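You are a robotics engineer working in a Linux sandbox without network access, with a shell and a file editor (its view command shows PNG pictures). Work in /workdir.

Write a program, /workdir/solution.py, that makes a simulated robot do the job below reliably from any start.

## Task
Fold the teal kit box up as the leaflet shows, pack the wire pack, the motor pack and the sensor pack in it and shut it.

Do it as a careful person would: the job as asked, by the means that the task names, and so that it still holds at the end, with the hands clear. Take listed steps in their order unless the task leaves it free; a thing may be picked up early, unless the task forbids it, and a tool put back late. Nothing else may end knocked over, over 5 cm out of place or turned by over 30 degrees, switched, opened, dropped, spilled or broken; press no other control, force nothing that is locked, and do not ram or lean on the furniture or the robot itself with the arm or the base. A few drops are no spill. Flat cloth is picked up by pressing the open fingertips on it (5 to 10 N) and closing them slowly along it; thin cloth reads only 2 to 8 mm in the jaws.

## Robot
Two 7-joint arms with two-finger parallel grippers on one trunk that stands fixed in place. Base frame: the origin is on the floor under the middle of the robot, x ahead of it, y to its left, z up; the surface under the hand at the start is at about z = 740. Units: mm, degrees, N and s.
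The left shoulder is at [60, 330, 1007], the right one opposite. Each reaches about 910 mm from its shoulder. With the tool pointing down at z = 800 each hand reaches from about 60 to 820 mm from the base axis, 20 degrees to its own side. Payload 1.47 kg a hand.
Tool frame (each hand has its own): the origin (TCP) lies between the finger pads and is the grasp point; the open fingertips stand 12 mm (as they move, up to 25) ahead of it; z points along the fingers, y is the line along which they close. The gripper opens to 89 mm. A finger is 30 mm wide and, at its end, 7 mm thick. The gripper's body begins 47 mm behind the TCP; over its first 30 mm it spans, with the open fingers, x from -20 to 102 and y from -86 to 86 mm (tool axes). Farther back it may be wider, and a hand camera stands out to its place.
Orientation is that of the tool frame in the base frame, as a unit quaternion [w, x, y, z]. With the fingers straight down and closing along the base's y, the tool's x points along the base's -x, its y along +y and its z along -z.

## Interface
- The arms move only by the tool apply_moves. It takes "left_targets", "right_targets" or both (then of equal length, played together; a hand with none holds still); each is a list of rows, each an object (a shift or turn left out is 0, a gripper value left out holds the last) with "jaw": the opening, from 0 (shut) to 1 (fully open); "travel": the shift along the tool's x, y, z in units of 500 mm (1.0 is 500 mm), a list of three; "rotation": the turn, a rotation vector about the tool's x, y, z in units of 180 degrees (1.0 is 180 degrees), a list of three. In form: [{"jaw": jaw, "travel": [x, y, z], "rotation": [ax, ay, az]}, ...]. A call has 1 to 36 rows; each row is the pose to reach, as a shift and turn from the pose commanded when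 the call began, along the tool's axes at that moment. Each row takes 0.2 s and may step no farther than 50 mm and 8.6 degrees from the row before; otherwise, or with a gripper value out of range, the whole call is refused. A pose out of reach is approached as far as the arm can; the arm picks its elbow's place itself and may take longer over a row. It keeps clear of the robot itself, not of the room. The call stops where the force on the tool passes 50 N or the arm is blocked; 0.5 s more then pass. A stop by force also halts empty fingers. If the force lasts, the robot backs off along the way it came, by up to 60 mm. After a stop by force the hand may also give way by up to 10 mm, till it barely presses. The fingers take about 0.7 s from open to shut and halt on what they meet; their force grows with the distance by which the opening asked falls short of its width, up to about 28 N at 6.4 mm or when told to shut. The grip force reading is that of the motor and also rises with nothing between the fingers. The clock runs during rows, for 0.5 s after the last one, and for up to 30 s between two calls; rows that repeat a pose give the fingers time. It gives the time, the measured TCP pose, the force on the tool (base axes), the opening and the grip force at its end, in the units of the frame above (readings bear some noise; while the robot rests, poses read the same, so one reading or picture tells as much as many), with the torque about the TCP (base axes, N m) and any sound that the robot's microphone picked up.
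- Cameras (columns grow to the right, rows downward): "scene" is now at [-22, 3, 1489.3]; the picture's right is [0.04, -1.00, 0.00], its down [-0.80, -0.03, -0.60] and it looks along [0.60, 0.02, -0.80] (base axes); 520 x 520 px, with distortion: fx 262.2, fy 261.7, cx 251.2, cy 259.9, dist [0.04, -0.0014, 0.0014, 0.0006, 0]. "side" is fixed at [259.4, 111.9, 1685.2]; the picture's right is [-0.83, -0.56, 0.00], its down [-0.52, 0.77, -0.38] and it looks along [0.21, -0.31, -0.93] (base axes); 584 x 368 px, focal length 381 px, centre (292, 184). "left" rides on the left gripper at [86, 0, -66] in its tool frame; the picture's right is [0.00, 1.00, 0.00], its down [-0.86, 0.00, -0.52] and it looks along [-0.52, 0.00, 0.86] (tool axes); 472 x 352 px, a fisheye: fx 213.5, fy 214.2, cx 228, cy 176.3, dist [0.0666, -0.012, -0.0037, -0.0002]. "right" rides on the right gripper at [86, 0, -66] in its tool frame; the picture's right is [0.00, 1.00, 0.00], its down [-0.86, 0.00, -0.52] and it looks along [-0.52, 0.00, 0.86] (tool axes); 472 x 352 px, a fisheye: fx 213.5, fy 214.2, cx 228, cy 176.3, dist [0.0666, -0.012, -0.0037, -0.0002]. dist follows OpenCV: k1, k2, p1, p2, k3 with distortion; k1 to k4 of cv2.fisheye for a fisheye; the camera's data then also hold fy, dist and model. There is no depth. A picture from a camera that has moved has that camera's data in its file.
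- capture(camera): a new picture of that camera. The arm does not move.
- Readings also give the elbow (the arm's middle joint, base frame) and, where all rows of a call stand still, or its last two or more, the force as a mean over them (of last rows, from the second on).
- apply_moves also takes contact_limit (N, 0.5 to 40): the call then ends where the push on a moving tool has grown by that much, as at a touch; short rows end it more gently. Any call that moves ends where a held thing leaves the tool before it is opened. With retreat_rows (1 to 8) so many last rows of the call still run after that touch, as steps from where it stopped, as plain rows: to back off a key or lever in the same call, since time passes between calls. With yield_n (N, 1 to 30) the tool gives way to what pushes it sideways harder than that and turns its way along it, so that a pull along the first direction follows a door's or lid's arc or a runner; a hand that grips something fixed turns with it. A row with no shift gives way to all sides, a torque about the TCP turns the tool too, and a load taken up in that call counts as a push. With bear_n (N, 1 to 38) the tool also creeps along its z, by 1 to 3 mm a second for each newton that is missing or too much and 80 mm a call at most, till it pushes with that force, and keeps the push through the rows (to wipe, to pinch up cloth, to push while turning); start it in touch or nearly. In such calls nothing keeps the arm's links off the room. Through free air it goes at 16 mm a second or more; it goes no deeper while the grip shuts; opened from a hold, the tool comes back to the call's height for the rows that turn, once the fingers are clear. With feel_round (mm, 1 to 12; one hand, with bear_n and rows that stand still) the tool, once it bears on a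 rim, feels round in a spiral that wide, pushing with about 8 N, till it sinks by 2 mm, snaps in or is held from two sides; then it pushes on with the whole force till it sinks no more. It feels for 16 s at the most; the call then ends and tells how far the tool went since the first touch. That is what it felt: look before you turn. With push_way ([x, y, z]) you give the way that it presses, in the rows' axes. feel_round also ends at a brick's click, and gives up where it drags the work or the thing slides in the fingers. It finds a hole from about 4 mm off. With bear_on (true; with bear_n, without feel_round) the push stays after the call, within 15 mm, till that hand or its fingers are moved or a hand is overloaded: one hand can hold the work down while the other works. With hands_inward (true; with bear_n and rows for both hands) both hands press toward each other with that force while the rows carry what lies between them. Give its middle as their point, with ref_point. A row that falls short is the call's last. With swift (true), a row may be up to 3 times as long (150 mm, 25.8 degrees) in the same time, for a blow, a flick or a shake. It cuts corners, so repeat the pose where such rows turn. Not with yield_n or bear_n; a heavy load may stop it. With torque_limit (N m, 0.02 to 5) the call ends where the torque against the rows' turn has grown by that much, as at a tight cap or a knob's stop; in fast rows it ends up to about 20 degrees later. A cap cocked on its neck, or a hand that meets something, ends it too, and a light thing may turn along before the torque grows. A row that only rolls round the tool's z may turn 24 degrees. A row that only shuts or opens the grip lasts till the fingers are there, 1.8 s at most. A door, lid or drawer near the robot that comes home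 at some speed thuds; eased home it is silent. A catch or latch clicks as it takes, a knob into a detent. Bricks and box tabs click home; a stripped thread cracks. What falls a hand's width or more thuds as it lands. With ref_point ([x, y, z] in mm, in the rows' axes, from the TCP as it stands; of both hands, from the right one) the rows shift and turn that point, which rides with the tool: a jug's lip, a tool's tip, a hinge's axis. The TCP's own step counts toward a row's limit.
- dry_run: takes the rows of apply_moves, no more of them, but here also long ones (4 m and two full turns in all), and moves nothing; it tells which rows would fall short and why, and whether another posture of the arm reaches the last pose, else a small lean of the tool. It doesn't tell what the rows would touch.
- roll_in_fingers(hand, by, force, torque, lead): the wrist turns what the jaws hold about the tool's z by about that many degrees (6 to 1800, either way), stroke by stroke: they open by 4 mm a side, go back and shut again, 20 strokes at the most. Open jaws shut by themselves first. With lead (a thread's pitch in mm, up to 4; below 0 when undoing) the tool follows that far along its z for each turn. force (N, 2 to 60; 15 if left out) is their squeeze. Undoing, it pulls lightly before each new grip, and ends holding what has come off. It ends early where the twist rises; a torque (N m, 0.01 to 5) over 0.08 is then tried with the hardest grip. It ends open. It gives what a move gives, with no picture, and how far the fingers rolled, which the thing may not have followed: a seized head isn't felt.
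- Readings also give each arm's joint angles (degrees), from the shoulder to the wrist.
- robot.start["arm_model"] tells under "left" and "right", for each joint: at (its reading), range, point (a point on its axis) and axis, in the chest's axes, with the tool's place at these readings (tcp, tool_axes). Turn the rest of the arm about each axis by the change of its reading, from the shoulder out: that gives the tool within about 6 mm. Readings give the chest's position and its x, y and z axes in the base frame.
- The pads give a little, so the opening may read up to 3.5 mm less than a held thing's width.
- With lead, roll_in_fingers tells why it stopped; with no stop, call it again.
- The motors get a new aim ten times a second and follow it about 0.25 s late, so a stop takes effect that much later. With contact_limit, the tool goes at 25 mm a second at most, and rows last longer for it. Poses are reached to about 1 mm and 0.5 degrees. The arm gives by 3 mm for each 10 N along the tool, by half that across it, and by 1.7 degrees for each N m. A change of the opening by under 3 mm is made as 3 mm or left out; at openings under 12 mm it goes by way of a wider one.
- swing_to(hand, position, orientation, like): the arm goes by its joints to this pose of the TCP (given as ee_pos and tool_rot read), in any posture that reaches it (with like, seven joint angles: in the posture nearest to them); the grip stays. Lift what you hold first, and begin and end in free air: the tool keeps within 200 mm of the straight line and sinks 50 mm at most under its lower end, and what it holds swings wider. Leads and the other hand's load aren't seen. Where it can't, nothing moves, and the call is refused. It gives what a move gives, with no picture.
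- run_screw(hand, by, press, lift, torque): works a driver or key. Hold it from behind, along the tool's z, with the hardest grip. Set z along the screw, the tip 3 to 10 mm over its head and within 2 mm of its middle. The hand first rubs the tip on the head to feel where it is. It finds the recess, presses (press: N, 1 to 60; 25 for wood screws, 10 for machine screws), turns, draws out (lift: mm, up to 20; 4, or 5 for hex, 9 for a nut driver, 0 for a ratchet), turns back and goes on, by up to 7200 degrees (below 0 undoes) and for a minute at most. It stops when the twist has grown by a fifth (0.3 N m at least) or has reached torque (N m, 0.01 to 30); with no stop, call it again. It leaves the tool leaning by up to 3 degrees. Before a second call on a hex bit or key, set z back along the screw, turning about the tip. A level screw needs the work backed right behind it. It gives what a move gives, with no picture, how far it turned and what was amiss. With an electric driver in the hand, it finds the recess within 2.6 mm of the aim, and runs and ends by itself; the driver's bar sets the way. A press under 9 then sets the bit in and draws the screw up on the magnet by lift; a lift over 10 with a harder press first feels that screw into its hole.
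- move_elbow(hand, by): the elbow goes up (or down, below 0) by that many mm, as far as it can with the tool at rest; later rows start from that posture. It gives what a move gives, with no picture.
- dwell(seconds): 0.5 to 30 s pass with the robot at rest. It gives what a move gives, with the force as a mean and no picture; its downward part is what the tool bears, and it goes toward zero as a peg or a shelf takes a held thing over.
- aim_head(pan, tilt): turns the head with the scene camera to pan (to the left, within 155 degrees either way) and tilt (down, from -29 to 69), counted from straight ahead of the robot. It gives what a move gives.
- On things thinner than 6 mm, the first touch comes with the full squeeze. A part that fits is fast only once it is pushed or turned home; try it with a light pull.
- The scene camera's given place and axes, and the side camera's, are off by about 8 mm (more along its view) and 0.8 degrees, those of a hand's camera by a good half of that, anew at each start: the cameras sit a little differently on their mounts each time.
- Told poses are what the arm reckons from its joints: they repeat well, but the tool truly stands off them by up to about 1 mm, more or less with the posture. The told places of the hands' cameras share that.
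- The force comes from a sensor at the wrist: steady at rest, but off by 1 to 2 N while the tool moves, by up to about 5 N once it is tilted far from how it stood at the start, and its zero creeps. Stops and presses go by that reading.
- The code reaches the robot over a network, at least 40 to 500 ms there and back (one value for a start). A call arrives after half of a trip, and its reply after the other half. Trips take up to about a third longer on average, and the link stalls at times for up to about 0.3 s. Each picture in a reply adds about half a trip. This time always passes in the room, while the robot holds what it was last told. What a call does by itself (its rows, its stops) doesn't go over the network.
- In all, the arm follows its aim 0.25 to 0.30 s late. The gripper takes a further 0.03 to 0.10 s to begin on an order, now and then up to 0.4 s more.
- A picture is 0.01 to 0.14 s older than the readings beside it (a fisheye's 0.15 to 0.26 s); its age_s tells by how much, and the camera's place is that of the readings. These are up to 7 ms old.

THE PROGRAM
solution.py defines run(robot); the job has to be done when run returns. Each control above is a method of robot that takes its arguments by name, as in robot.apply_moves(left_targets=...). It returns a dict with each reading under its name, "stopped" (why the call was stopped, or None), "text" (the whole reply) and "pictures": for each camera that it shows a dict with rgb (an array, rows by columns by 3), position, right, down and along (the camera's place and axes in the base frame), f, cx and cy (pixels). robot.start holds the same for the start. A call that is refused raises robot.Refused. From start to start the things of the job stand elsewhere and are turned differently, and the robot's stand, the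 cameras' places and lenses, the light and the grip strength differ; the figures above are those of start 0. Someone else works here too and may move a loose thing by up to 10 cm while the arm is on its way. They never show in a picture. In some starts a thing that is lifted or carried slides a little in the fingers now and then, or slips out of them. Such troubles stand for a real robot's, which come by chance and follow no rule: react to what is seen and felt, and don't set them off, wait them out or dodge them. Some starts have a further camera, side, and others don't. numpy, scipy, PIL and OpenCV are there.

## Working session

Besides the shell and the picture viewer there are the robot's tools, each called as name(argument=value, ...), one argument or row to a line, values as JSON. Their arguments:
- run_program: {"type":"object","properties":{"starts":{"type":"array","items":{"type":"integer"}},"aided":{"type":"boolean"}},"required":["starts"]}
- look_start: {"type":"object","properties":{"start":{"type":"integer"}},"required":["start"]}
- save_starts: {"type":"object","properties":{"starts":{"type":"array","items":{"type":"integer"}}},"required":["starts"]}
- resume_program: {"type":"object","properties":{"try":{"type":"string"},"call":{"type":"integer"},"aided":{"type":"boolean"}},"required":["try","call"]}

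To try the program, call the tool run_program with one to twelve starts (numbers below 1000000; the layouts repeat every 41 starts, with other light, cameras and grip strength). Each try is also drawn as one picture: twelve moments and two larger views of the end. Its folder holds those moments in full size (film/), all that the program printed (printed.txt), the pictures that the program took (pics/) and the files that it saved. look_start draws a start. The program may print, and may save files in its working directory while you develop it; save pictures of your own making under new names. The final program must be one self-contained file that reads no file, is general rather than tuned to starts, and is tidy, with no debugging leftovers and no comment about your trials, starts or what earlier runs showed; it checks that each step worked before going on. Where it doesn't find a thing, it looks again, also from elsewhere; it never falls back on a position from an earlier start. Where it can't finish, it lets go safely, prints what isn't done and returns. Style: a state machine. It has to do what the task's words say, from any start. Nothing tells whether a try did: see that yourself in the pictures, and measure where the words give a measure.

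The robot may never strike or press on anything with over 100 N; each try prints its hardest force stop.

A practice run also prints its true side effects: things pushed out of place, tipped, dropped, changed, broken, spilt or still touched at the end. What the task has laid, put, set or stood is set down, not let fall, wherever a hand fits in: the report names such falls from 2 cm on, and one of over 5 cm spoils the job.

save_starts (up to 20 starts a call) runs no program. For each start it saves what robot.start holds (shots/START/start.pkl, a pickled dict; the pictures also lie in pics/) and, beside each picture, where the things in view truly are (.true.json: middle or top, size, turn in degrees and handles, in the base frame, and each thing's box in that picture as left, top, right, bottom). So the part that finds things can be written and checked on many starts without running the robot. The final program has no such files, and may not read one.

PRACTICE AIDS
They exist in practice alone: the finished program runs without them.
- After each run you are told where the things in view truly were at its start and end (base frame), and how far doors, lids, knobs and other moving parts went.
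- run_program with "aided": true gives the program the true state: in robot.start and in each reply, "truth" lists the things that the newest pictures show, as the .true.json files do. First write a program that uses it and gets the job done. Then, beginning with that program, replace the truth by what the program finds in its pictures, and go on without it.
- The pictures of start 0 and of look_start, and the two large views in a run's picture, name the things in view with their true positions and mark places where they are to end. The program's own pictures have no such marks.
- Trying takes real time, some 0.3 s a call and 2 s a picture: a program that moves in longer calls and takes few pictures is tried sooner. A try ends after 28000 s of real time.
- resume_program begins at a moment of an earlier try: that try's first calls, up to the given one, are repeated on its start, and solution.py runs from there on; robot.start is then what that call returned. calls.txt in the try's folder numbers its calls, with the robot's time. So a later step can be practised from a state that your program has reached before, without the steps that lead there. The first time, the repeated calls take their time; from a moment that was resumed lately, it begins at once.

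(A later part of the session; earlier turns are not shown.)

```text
truly, parts that move: teal kit box right side turns from 90 (shut) to 0 (open) degrees: -0 at the start, -0 to 149 on the way, 89.5 at the end; teal kit box right front ear turns from 90 (shut) to 0 (open) degrees: -0 at the start, -38 to 144.8 on the way, 89.6 at the end; teal kit box right back ear turns from 90 (shut) to 0 (open) degrees: 0 at the start, -38 to 146.7 on the way, 89.5 at the end; teal kit box front wall turns from 90 (shut) to 0 (open) degrees: -0 at the start, -0.1 to 90.7 on the way, 89.4 at the end; teal kit box back wall turns from 90 (shut) to 0 (open) degrees: -0 at the start, -0.7 to 90.5 on the way, 87.8 at the end; teal kit box wall top turns from 90 (shut) to 0 (open) degrees: -0 at the start, -0 to 143.8 on the way, 90.8 at the end; teal kit box inner wall turns from 90 (shut) to 0 (open) degrees: -0 at the start, -0 to 109.3 on the way, 88.4 at the end; teal kit box left side turns from 90 (shut) to 0 (open) degrees: -0 at the start, -0 to 151.5 on the way, 89.5 at the end
The box is folded, packed and shut.

start 113: the program ran to its end; ended at 1175 s after 551 calls; force stops 1, the hardest at 50 N; side effects: none; picture: runs/051_start113/film.png
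truly, at the start (base frame, mm): teal kit box middle [480.0, -242.0, 741.0], turned -179.0 degrees; wire pack middle [390.0, 42.0, 749.0], turned -38.0 degrees; teal kit box inside top [480.0, -243.0, 743.0], turned -179.0 degrees; motor pack middle [526.0, 11.0, 751.0], turned -130.0 degrees; sensor pack middle [680.0, 5.0, 749.0], turned -11.0 degrees; teal kit box back wall middle [481.0, -339.0, 741.0], turned to -0.0 degrees (shut 90.0, open 0.0); teal kit box right back ear middle [369.0, -340.0, 741.0], turned to 0.0 degrees (shut 90.0, open 0.0); teal kit box right side middle [368.0, -243.0, 741.0], turned to -0.0 degrees (shut 90.0, open 0.0); teal kit box lid middle [483.0, -431.0, 741.0], turned to -0.0 degrees (shut 90.0, open 0.0); teal kit box right lid wing middle [382.0, -436.0, 741.0], turned to 0.0 degrees (shut 90.0, open 0.0); teal kit box left back ear middle [593.0, -336.0, 741.0], turned to 0.0 degrees (shut 90.0, open 0.0); teal kit box left side middle [592.0, -240.0, 741.0], turned to -0.0 degrees (shut 90.0, open 0.0); teal kit box left lid wing middle [584.0, -432.0, 741.0], turned to 0.0 degrees (shut 90.0, open 0.0); teal kit box front wall middle [478.0, -144.0, 741.0], turned to -0.0 degrees (shut 90.0, open 0.0); teal kit box right front ear middle [366.0, -146.0, 741.0], turned to -0.0 degrees (shut 90.0, open 0.0); teal kit box lid flap middle [485.0, -518.0, 741.0], turned to 0.0 degrees (shut 90.0, open 0.0)
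truly, at the end (base frame, mm): teal kit box middle [464.0, -1.0, 741.0], turned -180.0 degrees; wire pack middle [416.0, -2.0, 752.0], turned -90.0 degrees; teal kit box inside top [464.0, -3.0, 743.0], turned -180.0 degrees; motor pack middle [461.0, -3.0, 754.0], turned -90.0 degrees; sensor pack middle [510.0, 0.0, 752.0], turned 90.0 degrees; teal kit box wall top middle [464.0, 67.0, 792.0], turned to 91.2 degrees (shut 90.0, open 0.0); teal kit box front wall middle [464.0, 70.0, 767.0], turned to 89.4 degrees (shut 90.0, open 0.0); teal kit box inner wall middle [464.0, 63.0, 767.0], turned to 88.0 degrees (shut 90.0, open 0.0); teal kit box lid flap middle [464.0, 59.0, 768.0], turned to 85.8 degrees (shut 90.0, open 0.0); teal kit box lid middle [464.0, -9.0, 791.0], turned to 94.0 degrees (shut 90.0, open 0.0); teal kit box right front ear middle [406.0, 67.0, 767.0], turned to 89.6 degrees (shut 90.0, open 0.0); teal kit box left front ear middle [521.0, 67.0, 767.0], turned to 89.6 degrees (shut 90.0, open 0.0); teal kit box right lid wing middle [381.0, -6.0, 771.0], turned to 88.7 degrees (shut 90.0, open 0.0); teal kit box left lid wing middle [546.0, -6.0, 771.0], turned to 88.8 degrees (shut 90.0, open 0.0); teal kit box right side middle [377.0, -2.0, 767.0], turned to 89.5 degrees (shut 90.0, open 0.0); teal kit box left side middle [550.0, -1.0, 767.0], turned to 89.5 degrees (shut 90.0, open 0.0)
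truly, parts that move: teal kit box back wall turns from 90 (shut) to 0 (open) degrees: -0 at the start, -1.3 to 90.5 on the way, 87.6 at the end; teal kit box right back ear turns from 90 (shut) to 0 (open) degrees: 0 at the start, -27.9 to 151.3 on the way, 89.4 at the end; teal kit box right side turns from 90 (shut) to 0 (open) degrees: -0 at the start, -0 to 146.6 on the way, 89.5 at the end; teal kit box lid turns from 90 (shut) to 0 (open) degrees: -0 at the start, -0.2 to 94 on the way, 94 at the end; teal kit box right lid wing turns from 90 (shut) to 0 (open) degrees: 0 at the start, 0 to 150.6 on the way, 88.7 at the end; teal kit box left back ear turns from 90 (shut) to 0 (open) degrees: 0 at the start, -53.7 to 145.2 on the way, 89.4 at the end; teal kit box left side turns from 90 (shut) to 0 (open) degrees: -0 at the start, -0 to 153.3 on the way, 89.5 at the end; teal kit box left lid wing turns from 90 (shut) to 0 (open) degrees: 0 at the start, 0 to 150.8 on the way, 88.8 at the end
Setback in fold_sides: stopped in row 8 (right hand): the force on the tool passed its limit at 50 N (the readings are from after the stop); the commanded pose is now the measured one
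The box is folded, packed and shut.

start 116: the program ran to its end; ended at 1116 s after 540 calls; force stops 0; side effects: none; picture: runs/051_start116/film.png
truly, at the start (base frame, mm): teal kit box middle [411.0, -163.0, 741.0], turned -179.0 degrees; wire pack middle [402.0, 91.0, 749.0], turned 172.0 degrees; teal kit box inside top [411.0, -164.0, 743.0], turned -179.0 degrees; motor pack middle [512.0, 66.0, 751.0], turned 158.0 degrees; sensor pack middle [593.0, -17.0, 749.0], turned -18.0 degrees; teal kit box left side middle [523.0, -161.0, 741.0], turned to -0.0 degrees (shut 90.0, open 0.0); teal kit box left back ear middle [524.0, -258.0, 741.0], turned to 0.0 degrees (shut 90.0, open 0.0); teal kit box back wall middle [412.0, -260.0, 741.0], turned to -0.0 degrees (shut 90.0, open 0.0); teal kit box left front ear middle [522.0, -64.0, 741.0], turned to -0.0 degrees (shut 90.0, open 0.0); teal kit box front wall middle [410.0, -65.0, 741.0], turned to -0.0 degrees (shut 90.0, open 0.0); teal kit box wall top middle [409.0, -36.0, 741.0], turned to -0.0 degrees (shut 90.0, open 0.0); box leaflet middle [679.0, -327.0, 873.0], turned -91.0 degrees; teal kit box left lid wing middle [515.0, -353.0, 741.0], turned to 0.0 degrees (shut 90.0, open 0.0); teal kit box lid middle [414.0, -352.0, 741.0], turned to -0.0 degrees (shut 90.0, open 0.0); teal kit box right side middle [299.0, -164.0, 741.0], turned to -0.0 degrees (shut 90.0, open 0.0); teal kit box right back ear middle [300.0, -261.0, 741.0], turned to 0.0 degrees (shut 90.0, open 0.0)
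truly, at the end (base frame, mm): teal kit box middle [415.0, -9.0, 741.0], turned -178.0 degrees; wire pack middle [370.0, -11.0, 752.0], turned 92.0 degrees; teal kit box inside top [415.0, -11.0, 743.0], turned -178.0 degrees; motor pack middle [413.0, -11.0, 754.0], turned 92.0 degrees; sensor pack middle [463.0, -8.0, 752.0], turned -88.0 degrees; teal kit box wall top middle [413.0, 59.0, 792.0], turned to 94.9 degrees (shut 90.0, open 0.0); teal kit box front wall middle [413.0, 63.0, 767.0], turned to 89.5 degrees (shut 90.0, open 0.0); teal kit box inner wall middle [413.0, 56.0, 767.0], turned to 85.0 degrees (shut 90.0, open 0.0); teal kit box lid middle [415.0, -16.0, 789.0], turned to 95.1 degrees (shut 90.0, open 0.0); teal kit box lid flap middle [414.0, 51.0, 765.0], turned to 83.7 degrees (shut 90.0, open 0.0); teal kit box right front ear middle [356.0, 58.0, 767.0], turned to 89.6 degrees (shut 90.0, open 0.0); teal kit box left front ear middle [471.0, 61.0, 767.0], turned to 89.6 degrees (shut 90.0, open 0.0); teal kit box right lid wing middle [333.0, -16.0, 770.0], turned to 88.6 degrees (shut 90.0, open 0.0); teal kit box left lid wing middle [497.0, -12.0, 770.0], turned to 89.4 degrees (shut 90.0, open 0.0); teal kit box right side middle [329.0, -12.0, 767.0], turned to 89.8 degrees (shut 90.0, open 0.0); teal kit box left side middle [502.0, -7.0, 767.0], turned to 89.8 degrees (shut 90.0, open 0.0)
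truly, parts that move: teal kit box left side turns from 90 (shut) to 0 (open) degrees: -0 at the start, -0 to 150.2 on the way, 89.8 at the end; teal kit box left back ear turns from 90 (shut) to 0 (open) degrees: 0 at the start, -42.4 to 145 on the way, 89.5 at the end; teal kit box back wall turns from 90 (shut) to 0 (open) degrees: -0 at the start, -0.3 to 90.5 on the way, 87.7 at the end; teal kit box left front ear turns from 90 (shut) to 0 (open) degrees: -0 at the start, -42.4 to 145.9 on the way, 89.6 at the end; teal kit box front wall turns from 90 (shut) to 0 (open) degrees: -0 at the start, -0.1 to 90.7 on the way, 89.5 at the end; teal kit box wall top turns from 90 (shut) to 0 (open) degrees: -0 at the start, -0 to 143.4 on the way, 94.9 at the end; teal kit box left lid wing turns from 90 (shut) to 0 (open) degrees: 0 at the start, 0 to 151.7 on the way, 89.4 at the end; teal kit box lid turns from 90 (shut) to 0 (open) degrees: -0 at the start, -0.2 to 95.1 on the way, 95.1 at the end
The box is folded, packed and shut.

start 114: the program ran to its end; ended at 1087 s after 532 calls; force stops 0; side effects: none; picture: runs/051_start114/film.png
truly, at the start (base frame, mm): teal kit box middle [363.0, -243.0, 741.0], turned 169.0 degrees; wire pack middle [379.0, 101.0, 749.0], turned -172.0 degrees; teal kit box inside top [363.0, -245.0, 743.0], turned 169.0 degrees; motor pack middle [453.0, 15.0, 751.0], turned 74.0 degrees; sensor pack middle [554.0, -19.0, 749.0], turned -28.0 degrees; teal kit box left back ear middle [455.0, -360.0, 741.0], turned to 0.0 degrees (shut 90.0, open 0.0); teal kit box left lid wing middle [426.0, -452.0, 741.0], turned to 0.0 degrees (shut 90.0, open 0.0); teal kit box left side middle [473.0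, -265.0, 741.0], turned to -0.0 degrees (shut 90.0, open 0.0); teal kit box back wall middle [345.0, -339.0, 741.0], turned to -0.0 degrees (shut 90.0, open 0.0); box leaflet middle [680.0, -388.0, 873.0], turned -95.0 degrees; teal kit box inner wall middle [393.0, -92.0, 741.0], turned to -0.0 degrees (shut 90.0, open 0.0); teal kit box lid middle [327.0, -429.0, 741.0], turned to -0.0 degrees (shut 90.0, open 0.0); teal kit box wall top middle [387.0, -120.0, 741.0], turned to -0.0 degrees (shut 90.0, open 0.0); teal kit box left front ear middle [492.0, -169.0, 741.0], turned to -0.0 degrees (shut 90.0, open 0.0); teal kit box lid flap middle [310.0, -515.0, 741.0], turned to 0.0 degrees (shut 90.0, open 0.0); teal kit box front wall middle [382.0, -148.0, 741.0], turned to -0.0 degrees (shut 90.0, open 0.0)
truly, at the end (base frame, mm): teal kit box middle [428.0, 3.0, 741.0], turned -180.0 degrees; wire pack middle [383.0, 4.0, 752.0], turned 90.0 degrees; teal kit box inside top [428.0, 2.0, 743.0], turned -180.0 degrees; motor pack middle [429.0, 3.0, 754.0], turned 90.0 degrees; sensor pack middle [479.0, 4.0, 752.0], turned 90.0 degrees; teal kit box wall top middle [428.0, 72.0, 792.0], turned to 92.4 degrees (shut 90.0, open 0.0); teal kit box front wall middle [428.0, 75.0, 767.0], turned to 89.5 degrees (shut 90.0, open 0.0); teal kit box inner wall middle [428.0, 68.0, 767.0], turned to 86.8 degrees (shut 90.0, open 0.0); teal kit box lid flap middle [428.0, 63.0, 766.0], turned to 85.0 degrees (shut 90.0, open 0.0); teal kit box lid middle [428.0, -4.0, 790.0], turned to 94.7 degrees (shut 90.0, open 0.0); teal kit box left front ear middle [485.0, 72.0, 767.0], turned to 89.6 degrees (shut 90.0, open 0.0); teal kit box right front ear middle [370.0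, 71.0, 767.0], turned to 89.6 degrees (shut 90.0, open 0.0); teal kit box left lid wing middle [511.0, -1.0, 770.0], turned to 88.1 degrees (shut 90.0, open 0.0); teal kit box right lid wing middle [346.0, -2.0, 770.0], turned to 89.3 degrees (shut 90.0, open 0.0); teal kit box left side middle [515.0, 4.0, 767.0], turned to 89.7 degrees (shut 90.0, open 0.0); teal kit box right side middle [342.0, 3.0, 767.0], turned to 89.7 degrees (shut 90.0, open 0.0)
truly, parts that move: teal kit box left back ear turns from 90 (shut) to 0 (open) degrees: 0 at the start, -39 to 146.6 on the way, 89.5 at the end; teal kit box left lid wing turns from 90 (shut) to 0 (open) degrees: 0 at the start, 0 to 148.8 on the way, 88.1 at the end; teal kit box left side turns from 90 (shut) to 0 (open) degrees: -0 at the start, -0 to 149.4 on the way, 89.7 at the end; teal kit box back wall turns from 90 (shut) to 0 (open) degrees: -0 at the start, -0.4 to 90.5 on the way, 87.7 at the end; teal kit box inner wall turns from 90 (shut) to 0 (open) degrees: -0 at the start, -0 to 111.2 on the way, 86.8 at the end; teal kit box lid turns from 90 (shut) to 0 (open) degrees: -0 at the start, -0.8 to 94.7 on the way, 94.7 at the end; teal kit box wall top turns from 90 (shut) to 0 (open) degrees: -0 at the start, -0 to 143.1 on the way, 92.4 at the end; teal kit box left front ear turns from 90 (shut) to 0 (open) degrees: -0 at the start, -39 to 146.3 on the way, 89.6 at the end
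The box is folded, packed and shut.

start 105: the program ran to its end; ended at 1049 s after 525 calls; force stops 0; side effects: none; picture: runs/051_start105/film.png
truly, at the start (base frame, mm): teal kit box middle [457.0, -245.0, 741.0], turned -178.0 degrees; wire pack middle [650.0, 82.0, 749.0], turned -64.0 degrees; teal kit box inside top [457.0, -246.0, 743.0], turned -178.0 degrees; motor pack middle [400.0, 55.0, 751.0], turned 17.0 degrees; sensor pack middle [496.0, 21.0, 749.0], turned 11.0 degrees; teal kit box back wall middle [460.0, -342.0, 741.0], turned to -0.0 degrees (shut 90.0, open 0.0); teal kit box left side middle [569.0, -242.0, 741.0], turned to -0.0 degrees (shut 90.0, open 0.0); teal kit box right side middle [345.0, -248.0, 741.0], turned to -0.0 degrees (shut 90.0, open 0.0); teal kit box front wall middle [454.0, -147.0, 741.0], turned to -0.0 degrees (shut 90.0, open 0.0); teal kit box left back ear middle [572.0, -338.0, 741.0], turned to 0.0 degrees (shut 90.0, open 0.0); teal kit box right back ear middle [348.0, -344.0, 741.0], turned to 0.0 degrees (shut 90.0, open 0.0); teal kit box wall top middle [454.0, -118.0, 741.0], turned to -0.0 degrees (shut 90.0, open 0.0); teal kit box left front ear middle [566.0, -144.0, 741.0], turned to -0.0 degrees (shut 90.0, open 0.0); teal kit box right front ear middle [342.0, -150.0, 741.0], turned to -0.0 degrees (shut 90.0, open 0.0); teal kit box lid middle [462.0, -434.0, 741.0], turned to -0.0 degrees (shut 90.0, open 0.0); teal kit box inner wall middle [453.0, -90.0, 741.0], turned to -0.0 degrees (shut 90.0, open 0.0)
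truly, at the end (base frame, mm): teal kit box middle [454.0, -1.0, 741.0], turned -180.0 degrees; wire pack middle [408.0, -2.0, 752.0], turned -90.0 degrees; teal kit box inside top [454.0, -3.0, 743.0], turned -180.0 degrees; motor pack middle [452.0, -3.0, 754.0], turned 91.0 degrees; sensor pack middle [501.0, -2.0, 752.0], turned 91.0 degrees; teal kit box wall top middle [454.0, 68.0, 792.0], turned to 94.9 degrees (shut 90.0, open 0.0); teal kit box front wall middle [454.0, 71.0, 767.0], turned to 89.5 degrees (shut 90.0, open 0.0); teal kit box inner wall middle [454.0, 64.0, 767.0], turned to 84.3 degrees (shut 90.0, open 0.0); teal kit box lid middle [454.0, -8.0, 789.0], turned to 95.1 degrees (shut 90.0, open 0.0); teal kit box lid flap middle [454.0, 59.0, 765.0], turned to 84.6 degrees (shut 90.0, open 0.0); teal kit box right front ear middle [396.0, 67.0, 767.0], turned to 89.6 degrees (shut 90.0, open 0.0); teal kit box left front ear middle [511.0, 68.0, 767.0], turned to 89.6 degrees (shut 90.0, open 0.0); teal kit box right lid wing middle [372.0, -6.0, 770.0], turned to 89.4 degrees (shut 90.0, open 0.0); teal kit box left lid wing middle [536.0, -5.0, 770.0], turned to 89.5 degrees (shut 90.0, open 0.0); teal kit box right side middle [368.0, -2.0, 767.0], turned to 89.8 degrees (shut 90.0, open 0.0); teal kit box left side middle [541.0, 0.0, 767.0], turned to 89.8 degrees (shut 90.0, open 0.0)
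truly, parts that move: teal kit box back wall turns from 90 (shut) to 0 (open) degrees: -0 at the start, -0.2 to 90.5 on the way, 87.7 at the end; teal kit box left side turns from 90 (shut) to 0 (open) degrees: -0 at the start, -0 to 151.6 on the way, 89.8 at the end; teal kit box right side turns from 90 (shut) to 0 (open) degrees: -0 at the start, -0 to 147 on the way, 89.8 at the end; teal kit box front wall turns from 90 (shut) to 0 (open) degrees: -0 at the start, -0.1 to 90.7 on the way, 89.5 at the end; teal kit box left back ear turns from 90 (shut) to 0 (open) degrees: 0 at the start, -47.3 to 144.3 on the way, 89.5 at the end; teal kit box right back ear turns from 90 (shut) to 0 (open) degrees: 0 at the start, -28.8 to 144.2 on the way, 89.5 at the end; teal kit box wall top turns from 90 (shut) to 0 (open) degrees: -0 at the start, -0 to 144.3 on the way, 94.9 at the end; teal kit box left front ear turns from 90 (shut) to 0 (open) degrees: -0 at the start, -47.4 to 145.7 on the way, 89.6 at the end
Setback in fold_wings: a hand can't get to its place
The box is folded, packed and shut.

start 118: the program ran to its end; ended at 1124 s after 543 calls; force stops 0; side effects: none; picture: runs/051_start118/film.png
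truly, at the start (base frame, mm): teal kit box middle [394.0, -201.0, 741.0], turned 165.0 degrees; wire pack middle [313.0, 67.0, 749.0], turned 87.0 degrees; teal kit box inside top [393.0, -203.0, 743.0], turned 165.0 degrees; motor pack middle [444.0, 60.0, 751.0], turned -28.0 degrees; sensor pack middle [547.0, 79.0, 749.0], turned -131.0 degrees; teal kit box inner wall middle [435.0, -52.0, 741.0], turned to -0.0 degrees (shut 90.0, open 0.0); teal kit box back wall middle [368.0, -295.0, 741.0], turned to -0.0 degrees (shut 90.0, open 0.0); teal kit box wall top middle [427.0, -80.0, 741.0], turned to -0.0 degrees (shut 90.0, open 0.0); teal kit box left back ear middle [476.0, -324.0, 741.0], turned to 0.0 degrees (shut 90.0, open 0.0); teal kit box right back ear middle [260.0, -265.0, 741.0], turned to 0.0 degrees (shut 90.0, open 0.0); teal kit box left side middle [502.0, -231.0, 741.0], turned to -0.0 degrees (shut 90.0, open 0.0); teal kit box lid middle [343.0, -384.0, 741.0], turned to -0.0 degrees (shut 90.0, open 0.0); teal kit box right side middle [286.0, -172.0, 741.0], turned to -0.0 degrees (shut 90.0, open 0.0); teal kit box front wall middle [419.0, -108.0, 741.0], turned to -0.0 degrees (shut 90.0, open 0.0); teal kit box left lid wing middle [440.0, -414.0, 741.0], turned to 0.0 degrees (shut 90.0, open 0.0); teal kit box right front ear middle [312.0, -78.0, 741.0], turned to -0.0 degrees (shut 90.0, open 0.0)
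truly, at the end (base frame, mm): teal kit box middle [430.0, 8.0, 741.0], turned -180.0 degrees; wire pack middle [383.0, 7.0, 752.0], turned 89.0 degrees; teal kit box inside top [430.0, 7.0, 743.0], turned -180.0 degrees; motor pack middle [427.0, 8.0, 754.0], turned 90.0 degrees; sensor pack middle [478.0, 8.0, 752.0], turned -90.0 degrees; teal kit box wall top middle [429.0, 77.0, 793.0], turned to 88.6 degrees (shut 90.0, open 0.0); teal kit box front wall middle [429.0, 80.0, 767.0], turned to 89.4 degrees (shut 90.0, open 0.0); teal kit box inner wall middle [429.0, 73.0, 768.0], turned to 90.6 degrees (shut 90.0, open 0.0); teal kit box lid flap middle [429.0, 68.0, 765.0], turned to 84.8 degrees (shut 90.0, open 0.0); teal kit box lid middle [430.0, 1.0, 790.0], turned to 94.9 degrees (shut 90.0, open 0.0); teal kit box right front ear middle [372.0, 77.0, 767.0], turned to 89.6 degrees (shut 90.0, open 0.0); teal kit box left front ear middle [487.0, 77.0, 767.0], turned to 89.6 degrees (shut 90.0, open 0.0); teal kit box left lid wing middle [512.0, 3.0, 770.0], turned to 89.8 degrees (shut 90.0, open 0.0); teal kit box right side middle [343.0, 8.0, 767.0], turned to 89.7 degrees (shut 90.0, open 0.0); teal kit box left side middle [516.0, 8.0, 767.0], turned to 89.7 degrees (shut 90.0, open 0.0); teal kit box back wall middle [430.0, -64.0, 767.0], turned to 87.7 degrees (shut 90.0, open 0.0)
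truly, parts that move: teal kit box inner wall turns from 90 (shut) to 0 (open) degrees: -0 at the start, -0.1 to 109.6 on the way, 90.6 at the end; teal kit box back wall turns from 90 (shut) to 0 (open) degrees: -0 at the start, -1.2 to 90.5 on the way, 87.7 at the end; teal kit box wall top turns from 90 (shut) to 0 (open) degrees: -0 at the start, -0 to 141.8 on the way, 88.6 at the end; teal kit box left back ear turns from 90 (shut) to 0 (open) degrees: 0 at the start, -41.9 to 144.5 on the way, 89.5 at the end; teal kit box right back ear turns from 90 (shut) to 0 (open) degrees: 0 at the start, -29.2 to 146.1 on the way, 89.5 at the end; teal kit box left side turns from 90 (shut) to 0 (open) degrees: -0 at the start, -0 to 150.1 on the way, 89.7 at the end; teal kit box lid turns from 90 (shut) to 0 (open) degrees: -0 at the start, -0.4 to 94.9 on the way, 94.9 at the end; teal kit box right side turns from 90 (shut) to 0 (open) degrees: -0 at the start, -0 to 147.1 on the way, 89.7 at the end
Setback in fold_sides: a finger landed on the wire pack
The box is folded, packed and shut.

start 109: the program ran to its end; ended at 1146 s after 505 calls; force stops 0; side effects: none; picture: runs/051_start109/film.png
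truly, at the start (base frame, mm): teal kit box middle [493.0, -189.0, 741.0], turned 11.0 degrees; wire pack middle [570.0, 184.0, 749.0], turned 166.0 degrees; teal kit box inside top [493.0, -187.0, 743.0], turned 11.0 degrees; motor pack middle [427.0, 217.0, 751.0], turned -24.0 degrees; sensor pack middle [737.0, 186.0, 749.0], turned -125.0 degrees; teal kit box left side middle [383.0, -210.0, 741.0], turned to -0.0 degrees (shut 90.0, open 0.0); teal kit box back wall middle [475.0, -93.0, 741.0], turned to -0.0 degrees (shut 90.0, open 0.0); teal kit box left back ear middle [365.0, -115.0, 741.0], turned to 0.0 degrees (shut 90.0, open 0.0); teal kit box front wall middle [511.0, -284.0, 741.0], turned to -0.0 degrees (shut 90.0, open 0.0); teal kit box left front ear middle [401.0, -305.0, 741.0], turned to -0.0 degrees (shut 90.0, open 0.0); teal kit box lid flap middle [441.0, 83.0, 741.0], turned to 0.0 degrees (shut 90.0, open 0.0); teal kit box lid middle [457.0, -3.0, 741.0], turned to 0.0 degrees (shut 90.0, open 0.0); teal kit box left lid wing middle [357.0, -19.0, 741.0], turned to 0.0 degrees (shut 90.0, open 0.0); teal kit box wall top middle [516.0, -313.0, 741.0], turned to -0.0 degrees (shut 90.0, open 0.0); teal kit box right side middle [603.0, -168.0, 741.0], turned to -0.0 degrees (shut 90.0, open 0.0); teal kit box right back ear middle [585.0, -73.0, 741.0], turned to 0.0 degrees (shut 90.0, open 0.0)
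truly, at the end (base frame, mm): teal kit box middle [491.0, -8.0, 742.0], turned -180.0 degrees; wire pack middle [445.0, -6.0, 752.0], turned 90.0 degrees; teal kit box inside top [491.0, -9.0, 743.0], turned -180.0 degrees; motor pack middle [490.0, -10.0, 754.0], turned -91.0 degrees; sensor pack middle [540.0, -7.0, 752.0], turned -90.0 degrees; teal kit box wall top middle [491.0, 61.0, 792.0], turned to 94.9 degrees (shut 90.0, open 0.0); teal kit box front wall middle [491.0, 64.0, 767.0], turned to 89.5 degrees (shut 90.0, open 0.0); teal kit box inner wall middle [491.0, 57.0, 767.0], turned to 84.2 degrees (shut 90.0, open 0.0); teal kit box lid flap middle [491.0, 53.0, 765.0], turned to 84.6 degrees (shut 90.0, open 0.0); teal kit box lid middle [491.0, -15.0, 789.0], turned to 95.1 degrees (shut 90.0, open 0.0); teal kit box left front ear middle [548.0, 61.0, 767.0], turned to 89.6 degrees (shut 90.0, open 0.0); teal kit box right front ear middle [434.0, 61.0, 767.0], turned to 89.6 degrees (shut 90.0, open 0.0); teal kit box left lid wing middle [573.0, -12.0, 770.0], turned to 91.1 degrees (shut 90.0, open 0.0); teal kit box right lid wing middle [409.0, -13.0, 770.0], turned to 88.6 degrees (shut 90.0, open 0.0); teal kit box left side middle [578.0, -7.0, 767.0], turned to 89.8 degrees (shut 90.0, open 0.0); teal kit box right side middle [404.0, -8.0, 767.0], turned to 89.8 degrees (shut 90.0, open 0.0)
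truly, parts that move: teal kit box left side turns from 90 (shut) to 0 (open) degrees: -0 at the start, -0 to 152.9 on the way, 89.8 at the end; teal kit box back wall turns from 90 (shut) to 0 (open) degrees: -0 at the start, -0.3 to 90.5 on the way, 87.7 at the end; teal kit box left back ear turns from 90 (shut) to 0 (open) degrees: 0 at the start, -52.2 to 147 on the way, 89.5 at the end; teal kit box front wall turns from 90 (shut) to 0 (open) degrees: -0 at the start, -0.1 to 90.6 on the way, 89.5 at the end; teal kit box left front ear turns from 90 (shut) to 0 (open) degrees: -0 at the start, -52.2 to 146.1 on the way, 89.6 at the end; teal kit box lid flap turns from 90 (shut) to 0 (open) degrees: 0 at the start, 0 to 109.8 on the way, 84.6 at the end; teal kit box lid turns from 90 (shut) to 0 (open) degrees: 0 at the start, -0.2 to 95.1 on the way, 95.1 at the end; teal kit box left lid wing turns from 90 (shut) to 0 (open) degrees: 0 at the start, 0 to 154.4 on the way, 91.1 at the end
Setback in pack: the grip on the motor pack failed
The box is folded, packed and shut.

start 83: the program ran to its end; ended at 1220 s after 595 calls; force stops 0; side effects: none; picture: runs/051_start83/film.png
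truly, at the start (base frame, mm): teal kit box middle [639.0, -108.0, 741.0], turned -166.0 degrees; wire pack middle [368.0, 58.0, 749.0], turned 1.0 degrees; teal kit box inside top [639.0, -109.0, 743.0], turned -166.0 degrees; motor pack middle [432.0, -7.0, 751.0], turned 42.0 degrees; sensor pack middle [522.0, 158.0, 749.0], turned 118.0 degrees; ceiling light key middle [770.0, 275.0, 1100.0], slid to -0.0 (shut 0.0, open 2.0); teal kit box inner wall middle [601.0, 42.0, 741.0], turned to -0.0 degrees (shut 90.0, open 0.0); teal kit box wall top middle [608.0, 15.0, 741.0], turned to -0.0 degrees (shut 90.0, open 0.0); teal kit box right side middle [530.0, -135.0, 741.0], turned to -0.0 degrees (shut 90.0, open 0.0); teal kit box right back ear middle [553.0, -229.0, 741.0], turned to 0.0 degrees (shut 90.0, open 0.0); teal kit box right front ear middle [506.0, -40.0, 741.0], turned to -0.0 degrees (shut 90.0, open 0.0); teal kit box front wall middle [615.0, -13.0, 741.0], turned to -0.0 degrees (shut 90.0, open 0.0); teal kit box right lid wing middle [587.0, -319.0, 741.0], turned to 0.0 degrees (shut 90.0, open 0.0); teal kit box left front ear middle [723.0, 14.0, 741.0], turned to -0.0 degrees (shut 90.0, open 0.0); teal kit box back wall middle [662.0, -202.0, 741.0], turned to -0.0 degrees (shut 90.0, open 0.0); door lever middle [503.0, 589.0, 1021.0], turned to -0.0 degrees (shut 0.0, open 40.0)
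truly, at the end (base frame, mm): teal kit box middle [482.0, 107.0, 741.0], turned -153.0 degrees; wire pack middle [440.0, 87.0, 752.0], turned -63.0 degrees; teal kit box inside top [482.0, 106.0, 743.0], turned -153.0 degrees; motor pack middle [481.0, 106.0, 754.0], turned 116.0 degrees; sensor pack middle [526.0, 128.0, 752.0], turned -64.0 degrees; teal kit box wall top middle [451.0, 168.0, 793.0], turned to 85.5 degrees (shut 90.0, open 0.0); teal kit box right front ear middle [400.0, 143.0, 767.0], turned to 89.6 degrees (shut 90.0, open 0.0); teal kit box front wall middle [450.0, 171.0, 767.0], turned to 89.5 degrees (shut 90.0, open 0.0); teal kit box inner wall middle [453.0, 165.0, 768.0], turned to 93.8 degrees (shut 90.0, open 0.0); teal kit box lid flap middle [455.0, 161.0, 765.0], turned to 84.4 degrees (shut 90.0, open 0.0); teal kit box lid middle [485.0, 101.0, 789.0], turned to 95.1 degrees (shut 90.0, open 0.0); teal kit box right lid wing middle [410.0, 66.0, 770.0], turned to 89.1 degrees (shut 90.0, open 0.0); teal kit box left front ear middle [502.0, 194.0, 767.0], turned to 89.6 degrees (shut 90.0, open 0.0); teal kit box right side middle [404.0, 68.0, 767.0], turned to 89.8 degrees (shut 90.0, open 0.0); teal kit box left lid wing middle [557.0, 139.0, 770.0], turned to 90.3 degrees (shut 90.0, open 0.0); teal kit box left side middle [559.0, 146.0, 767.0], turned to 89.8 degrees (shut 90.0, open 0.0)
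truly, parts that move: ceiling light key slides from 0 (shut) to 2 (open) mm: -0 at the start, -0 to -0 on the way, -0 at the end; teal kit box inner wall turns from 90 (shut) to 0 (open) degrees: -0 at the start, -0.1 to 110 on the way, 93.8 at the end; teal kit box wall top turns from 90 (shut) to 0 (open) degrees: -0 at the start, -0 to 141.5 on the way, 85.5 at the end; teal kit box right side turns from 90 (shut) to 0 (open) degrees: -0 at the start, -0 to 147.5 on the way, 89.8 at the end; teal kit box right back ear turns from 90 (shut) to 0 (open) degrees: 0 at the start, -31.1 to 145.3 on the way, 89.6 at the end; teal kit box right front ear turns from 90 (shut) to 0 (open) degrees: -0 at the start, -31.1 to 151.6 on the way, 89.6 at the end; teal kit box front wall turns from 90 (shut) to 0 (open) degrees: -0 at the start, -0.1 to 90.6 on the way, 89.5 at the end; teal kit box right lid wing turns from 90 (shut) to 0 (open) degrees: 0 at the start, 0 to 150.8 on the way, 89.1 at the end
The box is folded, packed and shut.

start 95: the program ran to its end; ended at 1122 s after 547 calls; force stops 0; side effects: none; picture: runs/051_start95/film.png
truly, at the start (base frame, mm): teal kit box middle [350.0, -270.0, 741.0], turned 174.0 degrees; wire pack middle [269.0, -21.0, 749.0], turned 84.0 degrees; teal kit box inside top [349.0, -271.0, 743.0], turned 174.0 degrees; motor pack middle [563.0, 5.0, 751.0], turned -145.0 degrees; sensor pack middle [379.0, 65.0, 749.0], turned 74.0 degrees; box leaflet middle [639.0, -297.0, 873.0], turned -93.0 degrees; teal kit box left side middle [461.0, -282.0, 741.0], turned to -0.0 degrees (shut 90.0, open 0.0); teal kit box left back ear middle [450.0, -378.0, 741.0], turned to 0.0 degrees (shut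 90.0, open 0.0); teal kit box left front ear middle [472.0, -185.0, 741.0], turned to -0.0 degrees (shut 90.0, open 0.0); teal kit box left lid wing middle [428.0, -472.0, 741.0], turned to 0.0 degrees (shut 90.0, open 0.0); ceiling light key middle [739.0, -50.0, 1100.0], slid to -0.0 (shut 0.0, open 2.0); teal kit box inner wall middle [367.0, -116.0, 741.0], turned to -0.0 degrees (shut 90.0, open 0.0); teal kit box back wall middle [339.0, -366.0, 741.0], turned to -0.0 degrees (shut 90.0, open 0.0); teal kit box wall top middle [364.0, -144.0, 741.0], turned to -0.0 degrees (shut 90.0, open 0.0); teal kit box front wall middle [361.0, -173.0, 741.0], turned to -0.0 degrees (shut 90.0, open 0.0); teal kit box lid middle [328.0, -458.0, 741.0], turned to -0.0 degrees (shut 90.0, open 0.0)
truly, at the end (base frame, mm): teal kit box middle [404.0, -86.0, 741.0], turned 180.0 degrees; wire pack middle [359.0, -90.0, 752.0], turned 90.0 degrees; teal kit box inside top [404.0, -88.0, 743.0], turned 180.0 degrees; motor pack middle [401.0, -89.0, 754.0], turned 90.0 degrees; sensor pack middle [451.0, -87.0, 752.0], turned 91.0 degrees; teal kit box wall top middle [404.0, -18.0, 792.0], turned to 93.3 degrees (shut 90.0, open 0.0); teal kit box front wall middle [404.0, -14.0, 767.0], turned to 89.5 degrees (shut 90.0, open 0.0); teal kit box inner wall middle [404.0, -21.0, 767.0], turned to 85.9 degrees (shut 90.0, open 0.0); teal kit box lid flap middle [404.0, -26.0, 767.0], turned to 85.3 degrees (shut 90.0, open 0.0); teal kit box lid middle [404.0, -93.0, 790.0], turned to 94.4 degrees (shut 90.0, open 0.0); teal kit box left front ear middle [462.0, -18.0, 767.0], turned to 89.6 degrees (shut 90.0, open 0.0); teal kit box right front ear middle [347.0, -18.0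, 767.0], turned to 89.6 degrees (shut 90.0, open 0.0); teal kit box left lid wing middle [487.0, -91.0, 771.0], turned to 88.6 degrees (shut 90.0, open 0.0); teal kit box right lid wing middle [322.0, -91.0, 771.0], turned to 89.6 degrees (shut 90.0, open 0.0); teal kit box left side middle [491.0, -86.0, 767.0], turned to 89.6 degrees (shut 90.0, open 0.0); teal kit box right side middle [318.0, -86.0, 767.0], turned to 89.6 degrees (shut 90.0, open 0.0)
truly, parts that move: teal kit box left side turns from 90 (shut) to 0 (open) degrees: -0 at the start, -0 to 149.7 on the way, 89.6 at the end; teal kit box left back ear turns from 90 (shut) to 0 (open) degrees: 0 at the start, -40.5 to 146.6 on the way, 89.5 at the end; teal kit box left front ear turns from 90 (shut) to 0 (open) degrees: -0 at the start, -40.5 to 145 on the way, 89.6 at the end; teal kit box left lid wing turns from 90 (shut) to 0 (open) degrees: 0 at the start, 0 to 150.5 on the way, 88.6 at the end; ceiling light key slides from 0 (shut) to 2 (open) mm: -0 at the start, -0 to -0 on the way, -0 at the end; teal kit box inner wall turns from 90 (shut) to 0 (open) degrees: -0 at the start, -0 to 109.3 on the way, 85.9 at the end; teal kit box back wall turns from 90 (shut) to 0 (open) degrees: -0 at the start, -0.2 to 90.5 on the way, 87.6 at the end; teal kit box wall top turns from 90 (shut) to 0 (open) degrees: -0 at the start, -0 to 145.9 on the way, 93.3 at the end
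Setback in fold_wings: a hand can't get to its place
The box is folded, packed and shut.

start 103: the program ran to its end; ended at 1350 s after 574 calls; force stops 2, the hardest at 50 N; side effects: none; picture: runs/051_start103/film.png
truly, at the start (base frame, mm): teal kit box middle [377.0, -262.0, 741.0], turned -157.0 degrees; wire pack middle [336.0, 66.0, 749.0], turned -146.0 degrees; teal kit box inside top [378.0, -264.0, 743.0], turned -157.0 degrees; motor pack middle [455.0, 6.0, 751.0], turned 161.0 degrees; sensor pack middle [631.0, 22.0, 749.0], turned -63.0 degrees; teal kit box front wall middle [340.0, -172.0, 741.0], turned to -0.0 degrees (shut 90.0, open 0.0); teal kit box left side middle [481.0, -219.0, 741.0], turned to -0.0 degrees (shut 90.0, open 0.0); teal kit box back wall middle [415.0, -352.0, 741.0], turned to -0.0 degrees (shut 90.0, open 0.0); teal kit box wall top middle [329.0, -146.0, 741.0], turned to -0.0 degrees (shut 90.0, open 0.0); teal kit box right side middle [274.0, -305.0, 741.0], turned to -0.0 degrees (shut 90.0, open 0.0); teal kit box left front ear middle [443.0, -129.0, 741.0], turned to -0.0 degrees (shut 90.0, open 0.0); teal kit box left back ear middle [518.0, -308.0, 741.0], turned to 0.0 degrees (shut 90.0, open 0.0); teal kit box inner wall middle [318.0, -119.0, 741.0], turned to -0.0 degrees (shut 90.0, open 0.0); teal kit box right front ear middle [236.0, -215.0, 741.0], turned to -0.0 degrees (shut 90.0, open 0.0); teal kit box right back ear middle [311.0, -394.0, 741.0], turned to 0.0 degrees (shut 90.0, open 0.0); teal kit box lid middle [450.0, -437.0, 741.0], turned to -0.0 degrees (shut 90.0, open 0.0)
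truly, at the end (base frame, mm): teal kit box middle [408.0, 5.0, 741.0], turned -179.0 degrees; wire pack middle [360.0, 0.0, 752.0], turned -88.0 degrees; teal kit box inside top [408.0, 3.0, 743.0], turned -179.0 degrees; motor pack middle [406.0, 5.0, 754.0], turned -89.0 degrees; sensor pack middle [456.0, 6.0, 752.0], turned -89.0 degrees; teal kit box wall top middle [407.0, 73.0, 792.0], turned to 92.2 degrees (shut 90.0, open 0.0); teal kit box front wall middle [407.0, 77.0, 767.0], turned to 89.4 degrees (shut 90.0, open 0.0); teal kit box inner wall middle [407.0, 69.0, 767.0], turned to 87.0 degrees (shut 90.0, open 0.0); teal kit box lid flap middle [407.0, 65.0, 767.0], turned to 85.5 degrees (shut 90.0, open 0.0); teal kit box lid middle [408.0, -2.0, 790.0], turned to 94.2 degrees (shut 90.0, open 0.0); teal kit box left front ear middle [464.0, 74.0, 767.0], turned to 89.6 degrees (shut 90.0, open 0.0); teal kit box right lid wing middle [325.0, -1.0, 771.0], turned to 87.9 degrees (shut 90.0, open 0.0); teal kit box left lid wing middle [490.0, 1.0, 771.0], turned to 90.3 degrees (shut 90.0, open 0.0); teal kit box right side middle [321.0, 4.0, 767.0], turned to 89.6 degrees (shut 90.0, open 0.0); teal kit box left side middle [495.0, 6.0, 767.0], turned to 89.6 degrees (shut 90.0, open 0.0); teal kit box back wall middle [409.0, -68.0, 767.0], turned to 87.6 degrees (shut 90.0, open 0.0)
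truly, parts that move: teal kit box front wall turns from 90 (shut) to 0 (open) degrees: -0 at the start, -0.1 to 90.7 on the way, 89.4 at the end; teal kit box left side turns from 90 (shut) to 0 (open) degrees: -0 at the start, -0 to 151.9 on the way, 89.6 at the end; teal kit box back wall turns from 90 (shut) to 0 (open) degrees: -0 at the start, -0.4 to 90.5 on the way, 87.6 at the end; teal kit box wall top turns from 90 (shut) to 0 (open) degrees: -0 at the start, -0 to 141.4 on the way, 92.2 at the end; teal kit box right side turns from 90 (shut) to 0 (open) degrees: -0 at the start, -0 to 147.1 on the way, 89.6 at the end; teal kit box left front ear turns from 90 (shut) to 0 (open) degrees: -0 at the start, -48.9 to 144.5 on the way, 89.6 at the end; teal kit box left back ear turns from 90 (shut) to 0 (open) degrees: 0 at the start, -48.8 to 145.2 on the way, 89.4 at the end; teal kit box inner wall turns from 90 (shut) to 0 (open) degrees: -0 at the start, -0 to 107.8 on the way, 87 at the end
Setback in fold_sides: stopped in row 7 (right hand): the force on the tool passed its limit at 50 N (the readings are from after the stop); the commanded pose is now the measured one
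Setback in fold_sides: stopped in row 12 (right hand): the force on the tool passed its limit at 50 N (the readings are from after the stop); the commanded pose is now the measured one
Setback in fold_sides: stopped in row 3 (right hand): the held thing left the tool; the commanded pose is now the measured one
Setback in fold_wings: a hand can't get to its place
The box is folded, packed and shut.
```

```bash
cd /workdir && ./L2 051 113 103 93 109 118 | cut -c1-260 | grep -v "^END"; ./T 051_start113 33 80 'FS' b | awk 'NR<14 || /o0 e.* FS/' | head -24
```

```text
== 051_start103:  survey#0 librate#6 z739.7 err(-0.9 0.3 0.3)  d_sides#33
  !#38 stopped in row 7 (right): force on tool passed its limit at 50 N ; 
  SETBACK #38 stopped in row 7 (right hand): the force on the tool passed its limit at 50 N (the readings are 
 recover#38 d_sides#48
  SETBACK #54 stopped in row 12 (right hand): the force on the tool passed its limit at 50 N (the readings are
 recover#54 d_sides#64 [FS=91 FBE=-24 FFE=-26] pick:wR
  SETBACK #107 stopped in row 3 (right hand): the held thing left the tool; the commanded pose is now the meas
 recover#107 d_sides#117 pick:wR pick:mL slide (405 -86 -2) [NS=88 NBE=-13 NFE=-14] rn_ears#192 [NS=85 FS=85] [NS=85 FS=83] l_front#241 [WT=85] e_sides#270 [NS=89 FS=92] k_front#288 <click, click> [FW=90] pack#334 pick:wR pick:mL pick:sR d_wings#378 slide (409
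  !#398 left row 6: arm would meet other arm; short by 15 mm and 0 degrees)
  SETBACK #400 a hand can't get to its place
 recover#400 d_wings#412
  glance #421 err(-3.3 0.0 0.6) ag0.95
 [NWG=88] [FWG=93] ld_flap#480 [FLAP=65] ise_lid#513 [BW=30 LID=3] hut_lid#533 check#570
  look #574 (407 4 1) err(-0.4 -1.1 0.7) ag0.86 FLAP=90/85.5
== 051_start109:  survey#0 librate#6 z739.5 err(-0.9 1.5 -0.1)  d_sides#34 [NS=94 NBE=-33 NFE=-35] slide (499 -104 0) [FS=91 FBE=-25 FFE=-27] rn_ears#117 [NS=87 FS=83] [NS=88 FS=84] l_front#167 [WT=87] e_sides#199 [NS=93 FS=91] k_front#218 <click, click> [FW=9
  SETBACK #287 the grip on the motor pack failed
 recover#287 pack#297 pick:mR pick:sL d_wings#330 slide (493 -9 0) [NWG=90] [FWG=93] ld_flap#410 [FLAP=53] ise_lid#443
  look #464 (493 -10 -0) err(0.7 -1.0 -0.3) ag0.80 BW=19/33.8 LID=25/0.2
 hut_lid#464 check#501
  look #505 (491 -9 -0) err(-0.6 -1.9 -0.7) ag0.80 LID=87/95.1 FLAP=90/84.6
== 051_start113:  survey#0 librate#6 z739.8 err(0.0 -0.1 0.2)  d_sides#34 slide (453 -240 1) [FS=91 FBE=-26 FFE=-28] pick:wL pick:mL slide (458 -145 0)
  !#143 right row 2: arm would meet other arm; short by 6 mm and 0 degrees)
  !#147 stopped in row 8 (right): force on tool passed its limit at 50 N ; 
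  SETBACK #147 stopped in row 8 (right hand): the force on the tool passed its limit at 50 N (the readings are
 recover#147 [NS=22] d_sides#158 [NS=88 NBE=-13 NFE=-13] rn_ears#180 [NS=83 FS=85] [NS=83 FS=86] l_front#231 [WT=83] e_sides#260 [NS=89 FS=93] k_front#278 <click, click> [FW=87] pack#330 pick:wL pick:mL pick:sL d_wings#378 slide (463 -5 0) [NWG=91] [FWG=91] ld
  look #551 (464 -2 0) err(0.1 -1.1 0.2) ag0.86 LID=89/94.0 FLAP=90/85.8
== 051_start118:  survey#0 librate#6 z740.3 err(-0.0 1.2 0.0)  d_sides#32 [NS=88 NBE=-14 NFE=-14]
  SETBACK #72 a finger landed on the wire pack
 recover#72 d_sides#82 pick:sL pick:mL pick:wR slide (408 -86 -6) [FS=90 FBE=-19 FFE=-21] rn_ears#173 [NS=84 FS=85] [NS=86 FS=84] l_front#223 [WT=83] e_sides#252 [NS=90 FS=90] k_front#270 <click, click> [FW=87] pack#318 pick:wR pick:mL pick:sL d_wings#362 slid
  look #543 (429 8 -0) err(-0.5 -0.2 -0.2) ag0.81 FLAP=90/84.8
== 051_start93:  survey#0 librate#6 z739.9 err(1.0 0.5 -0.1)  d_sides#32 slide (358 -179 1) [FS=90 FBE=-18 FFE=-18] pick:wL pick:mR slide (372 -39 0)
  !#137 right row 3: arm would meet other arm; short by 4 mm and 0 degrees)
 [NS=88 NBE=-15 NFE=-16] rn_ears#150 [NS=85 FS=84] [NS=85 FS=84] l_front#198 [WT=83] e_sides#225 [NS=89 FS=90] k_front#243 <click, click> [FW=90] pack#290
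  SETBACK #295 the grip on the wire pack failed
 recover#295 pack#305 pick:wR pick:mR pick:sL d_wings#349 slide (392 -19 -2)
  !#383 left row 1: arm would meet other arm; short by 8 mm and 2 degrees)
 [NWG=91] [FWG=92] ld_flap#426 [FLAP=65] ise_lid#457 slide (417 -34 0) [BW=30 LID=3] hut_lid#489 check#526
  look #530 (418 -33 1) err(0.8 -0.8 0.1) ag0.82 LID=89/95.0 FLAP=90/84.7
#33 L(-55 227 169) F(0 0 0) o89 e13 R(-215 -315 261) F(0 -1 0) o38 e-29 b(-7 10 -1) 
#35 L(-200 804 261) F(0 0 0) o40 e6 R(1 0 74) F(0 0 0) o0 e1 b(0 0 0) 
#36 R(-1 0 10) F(0 0 0) o0 e2 b(0 0 0) 
#37 R(0 0 7) F(0 0 0) o0 e3 b(0 0 0) 
#38 R(0 0 3) F(-1 -1 9) o0 e3 b(0 0 0) 
#39 R(0 0 3) F(0 -1 11) o0 e3 b(0 0 0) 
#40 R(0 0 3) F(-1 0 16) o0 e3 b(0 0 0) 
#41 R(-13 -1 3) F(4 -2 13) o0 e2 b(-1 1 1) 
#42 R(-11 -1 84) F(0 0 0) o0 e-1 b(-3 1 1) 
#43 L(2 84 182) F(0 0 0) o20 e-46 R(3 -166 180) F(0 0 0) o20 e-3 b(-3 1 1) 
#46 L(-62 -2 84) F(0 0 0) o0 e-54 R(60 -171 130) F(0 0 0) o45 e1 b(0 1 0) 
#49 L(-61 -2 10) F(0 0 0) o0 e-28 b(0 1 0) 
#50 L(-61 -2 7) F(0 0 0) o0 e-28 b(0 1 0) 
#70 R(146 -1 9) F(0 0 0) o0 e7 b(-1 0 0) FS=31
#71 R(61 1 26) F(5 -1 7) o0 e5 b(-1 0 0) FS=140
#72 R(59 0 24) F(5 0 10) o0 e5 b(-1 0 0) FS=144
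#73 R(58 0 23) F(6 0 11) o0 e5 b(-1 0 0) FS=146
#74 R(58 1 22) F(4 0 13) o0 e5 b(-1 0 0) FS=148
#76 R(111 0 94) F(0 0 0) o0 e6 b(-1 0 0) FS=91
#77 R(61 -171 129) F(0 0 0) o0 e2 b(-1 0 0) FS=91
#78 L(-62 -1 104) F(0 0 0) o0 e-27 b(-2 1 0) FS=91
```

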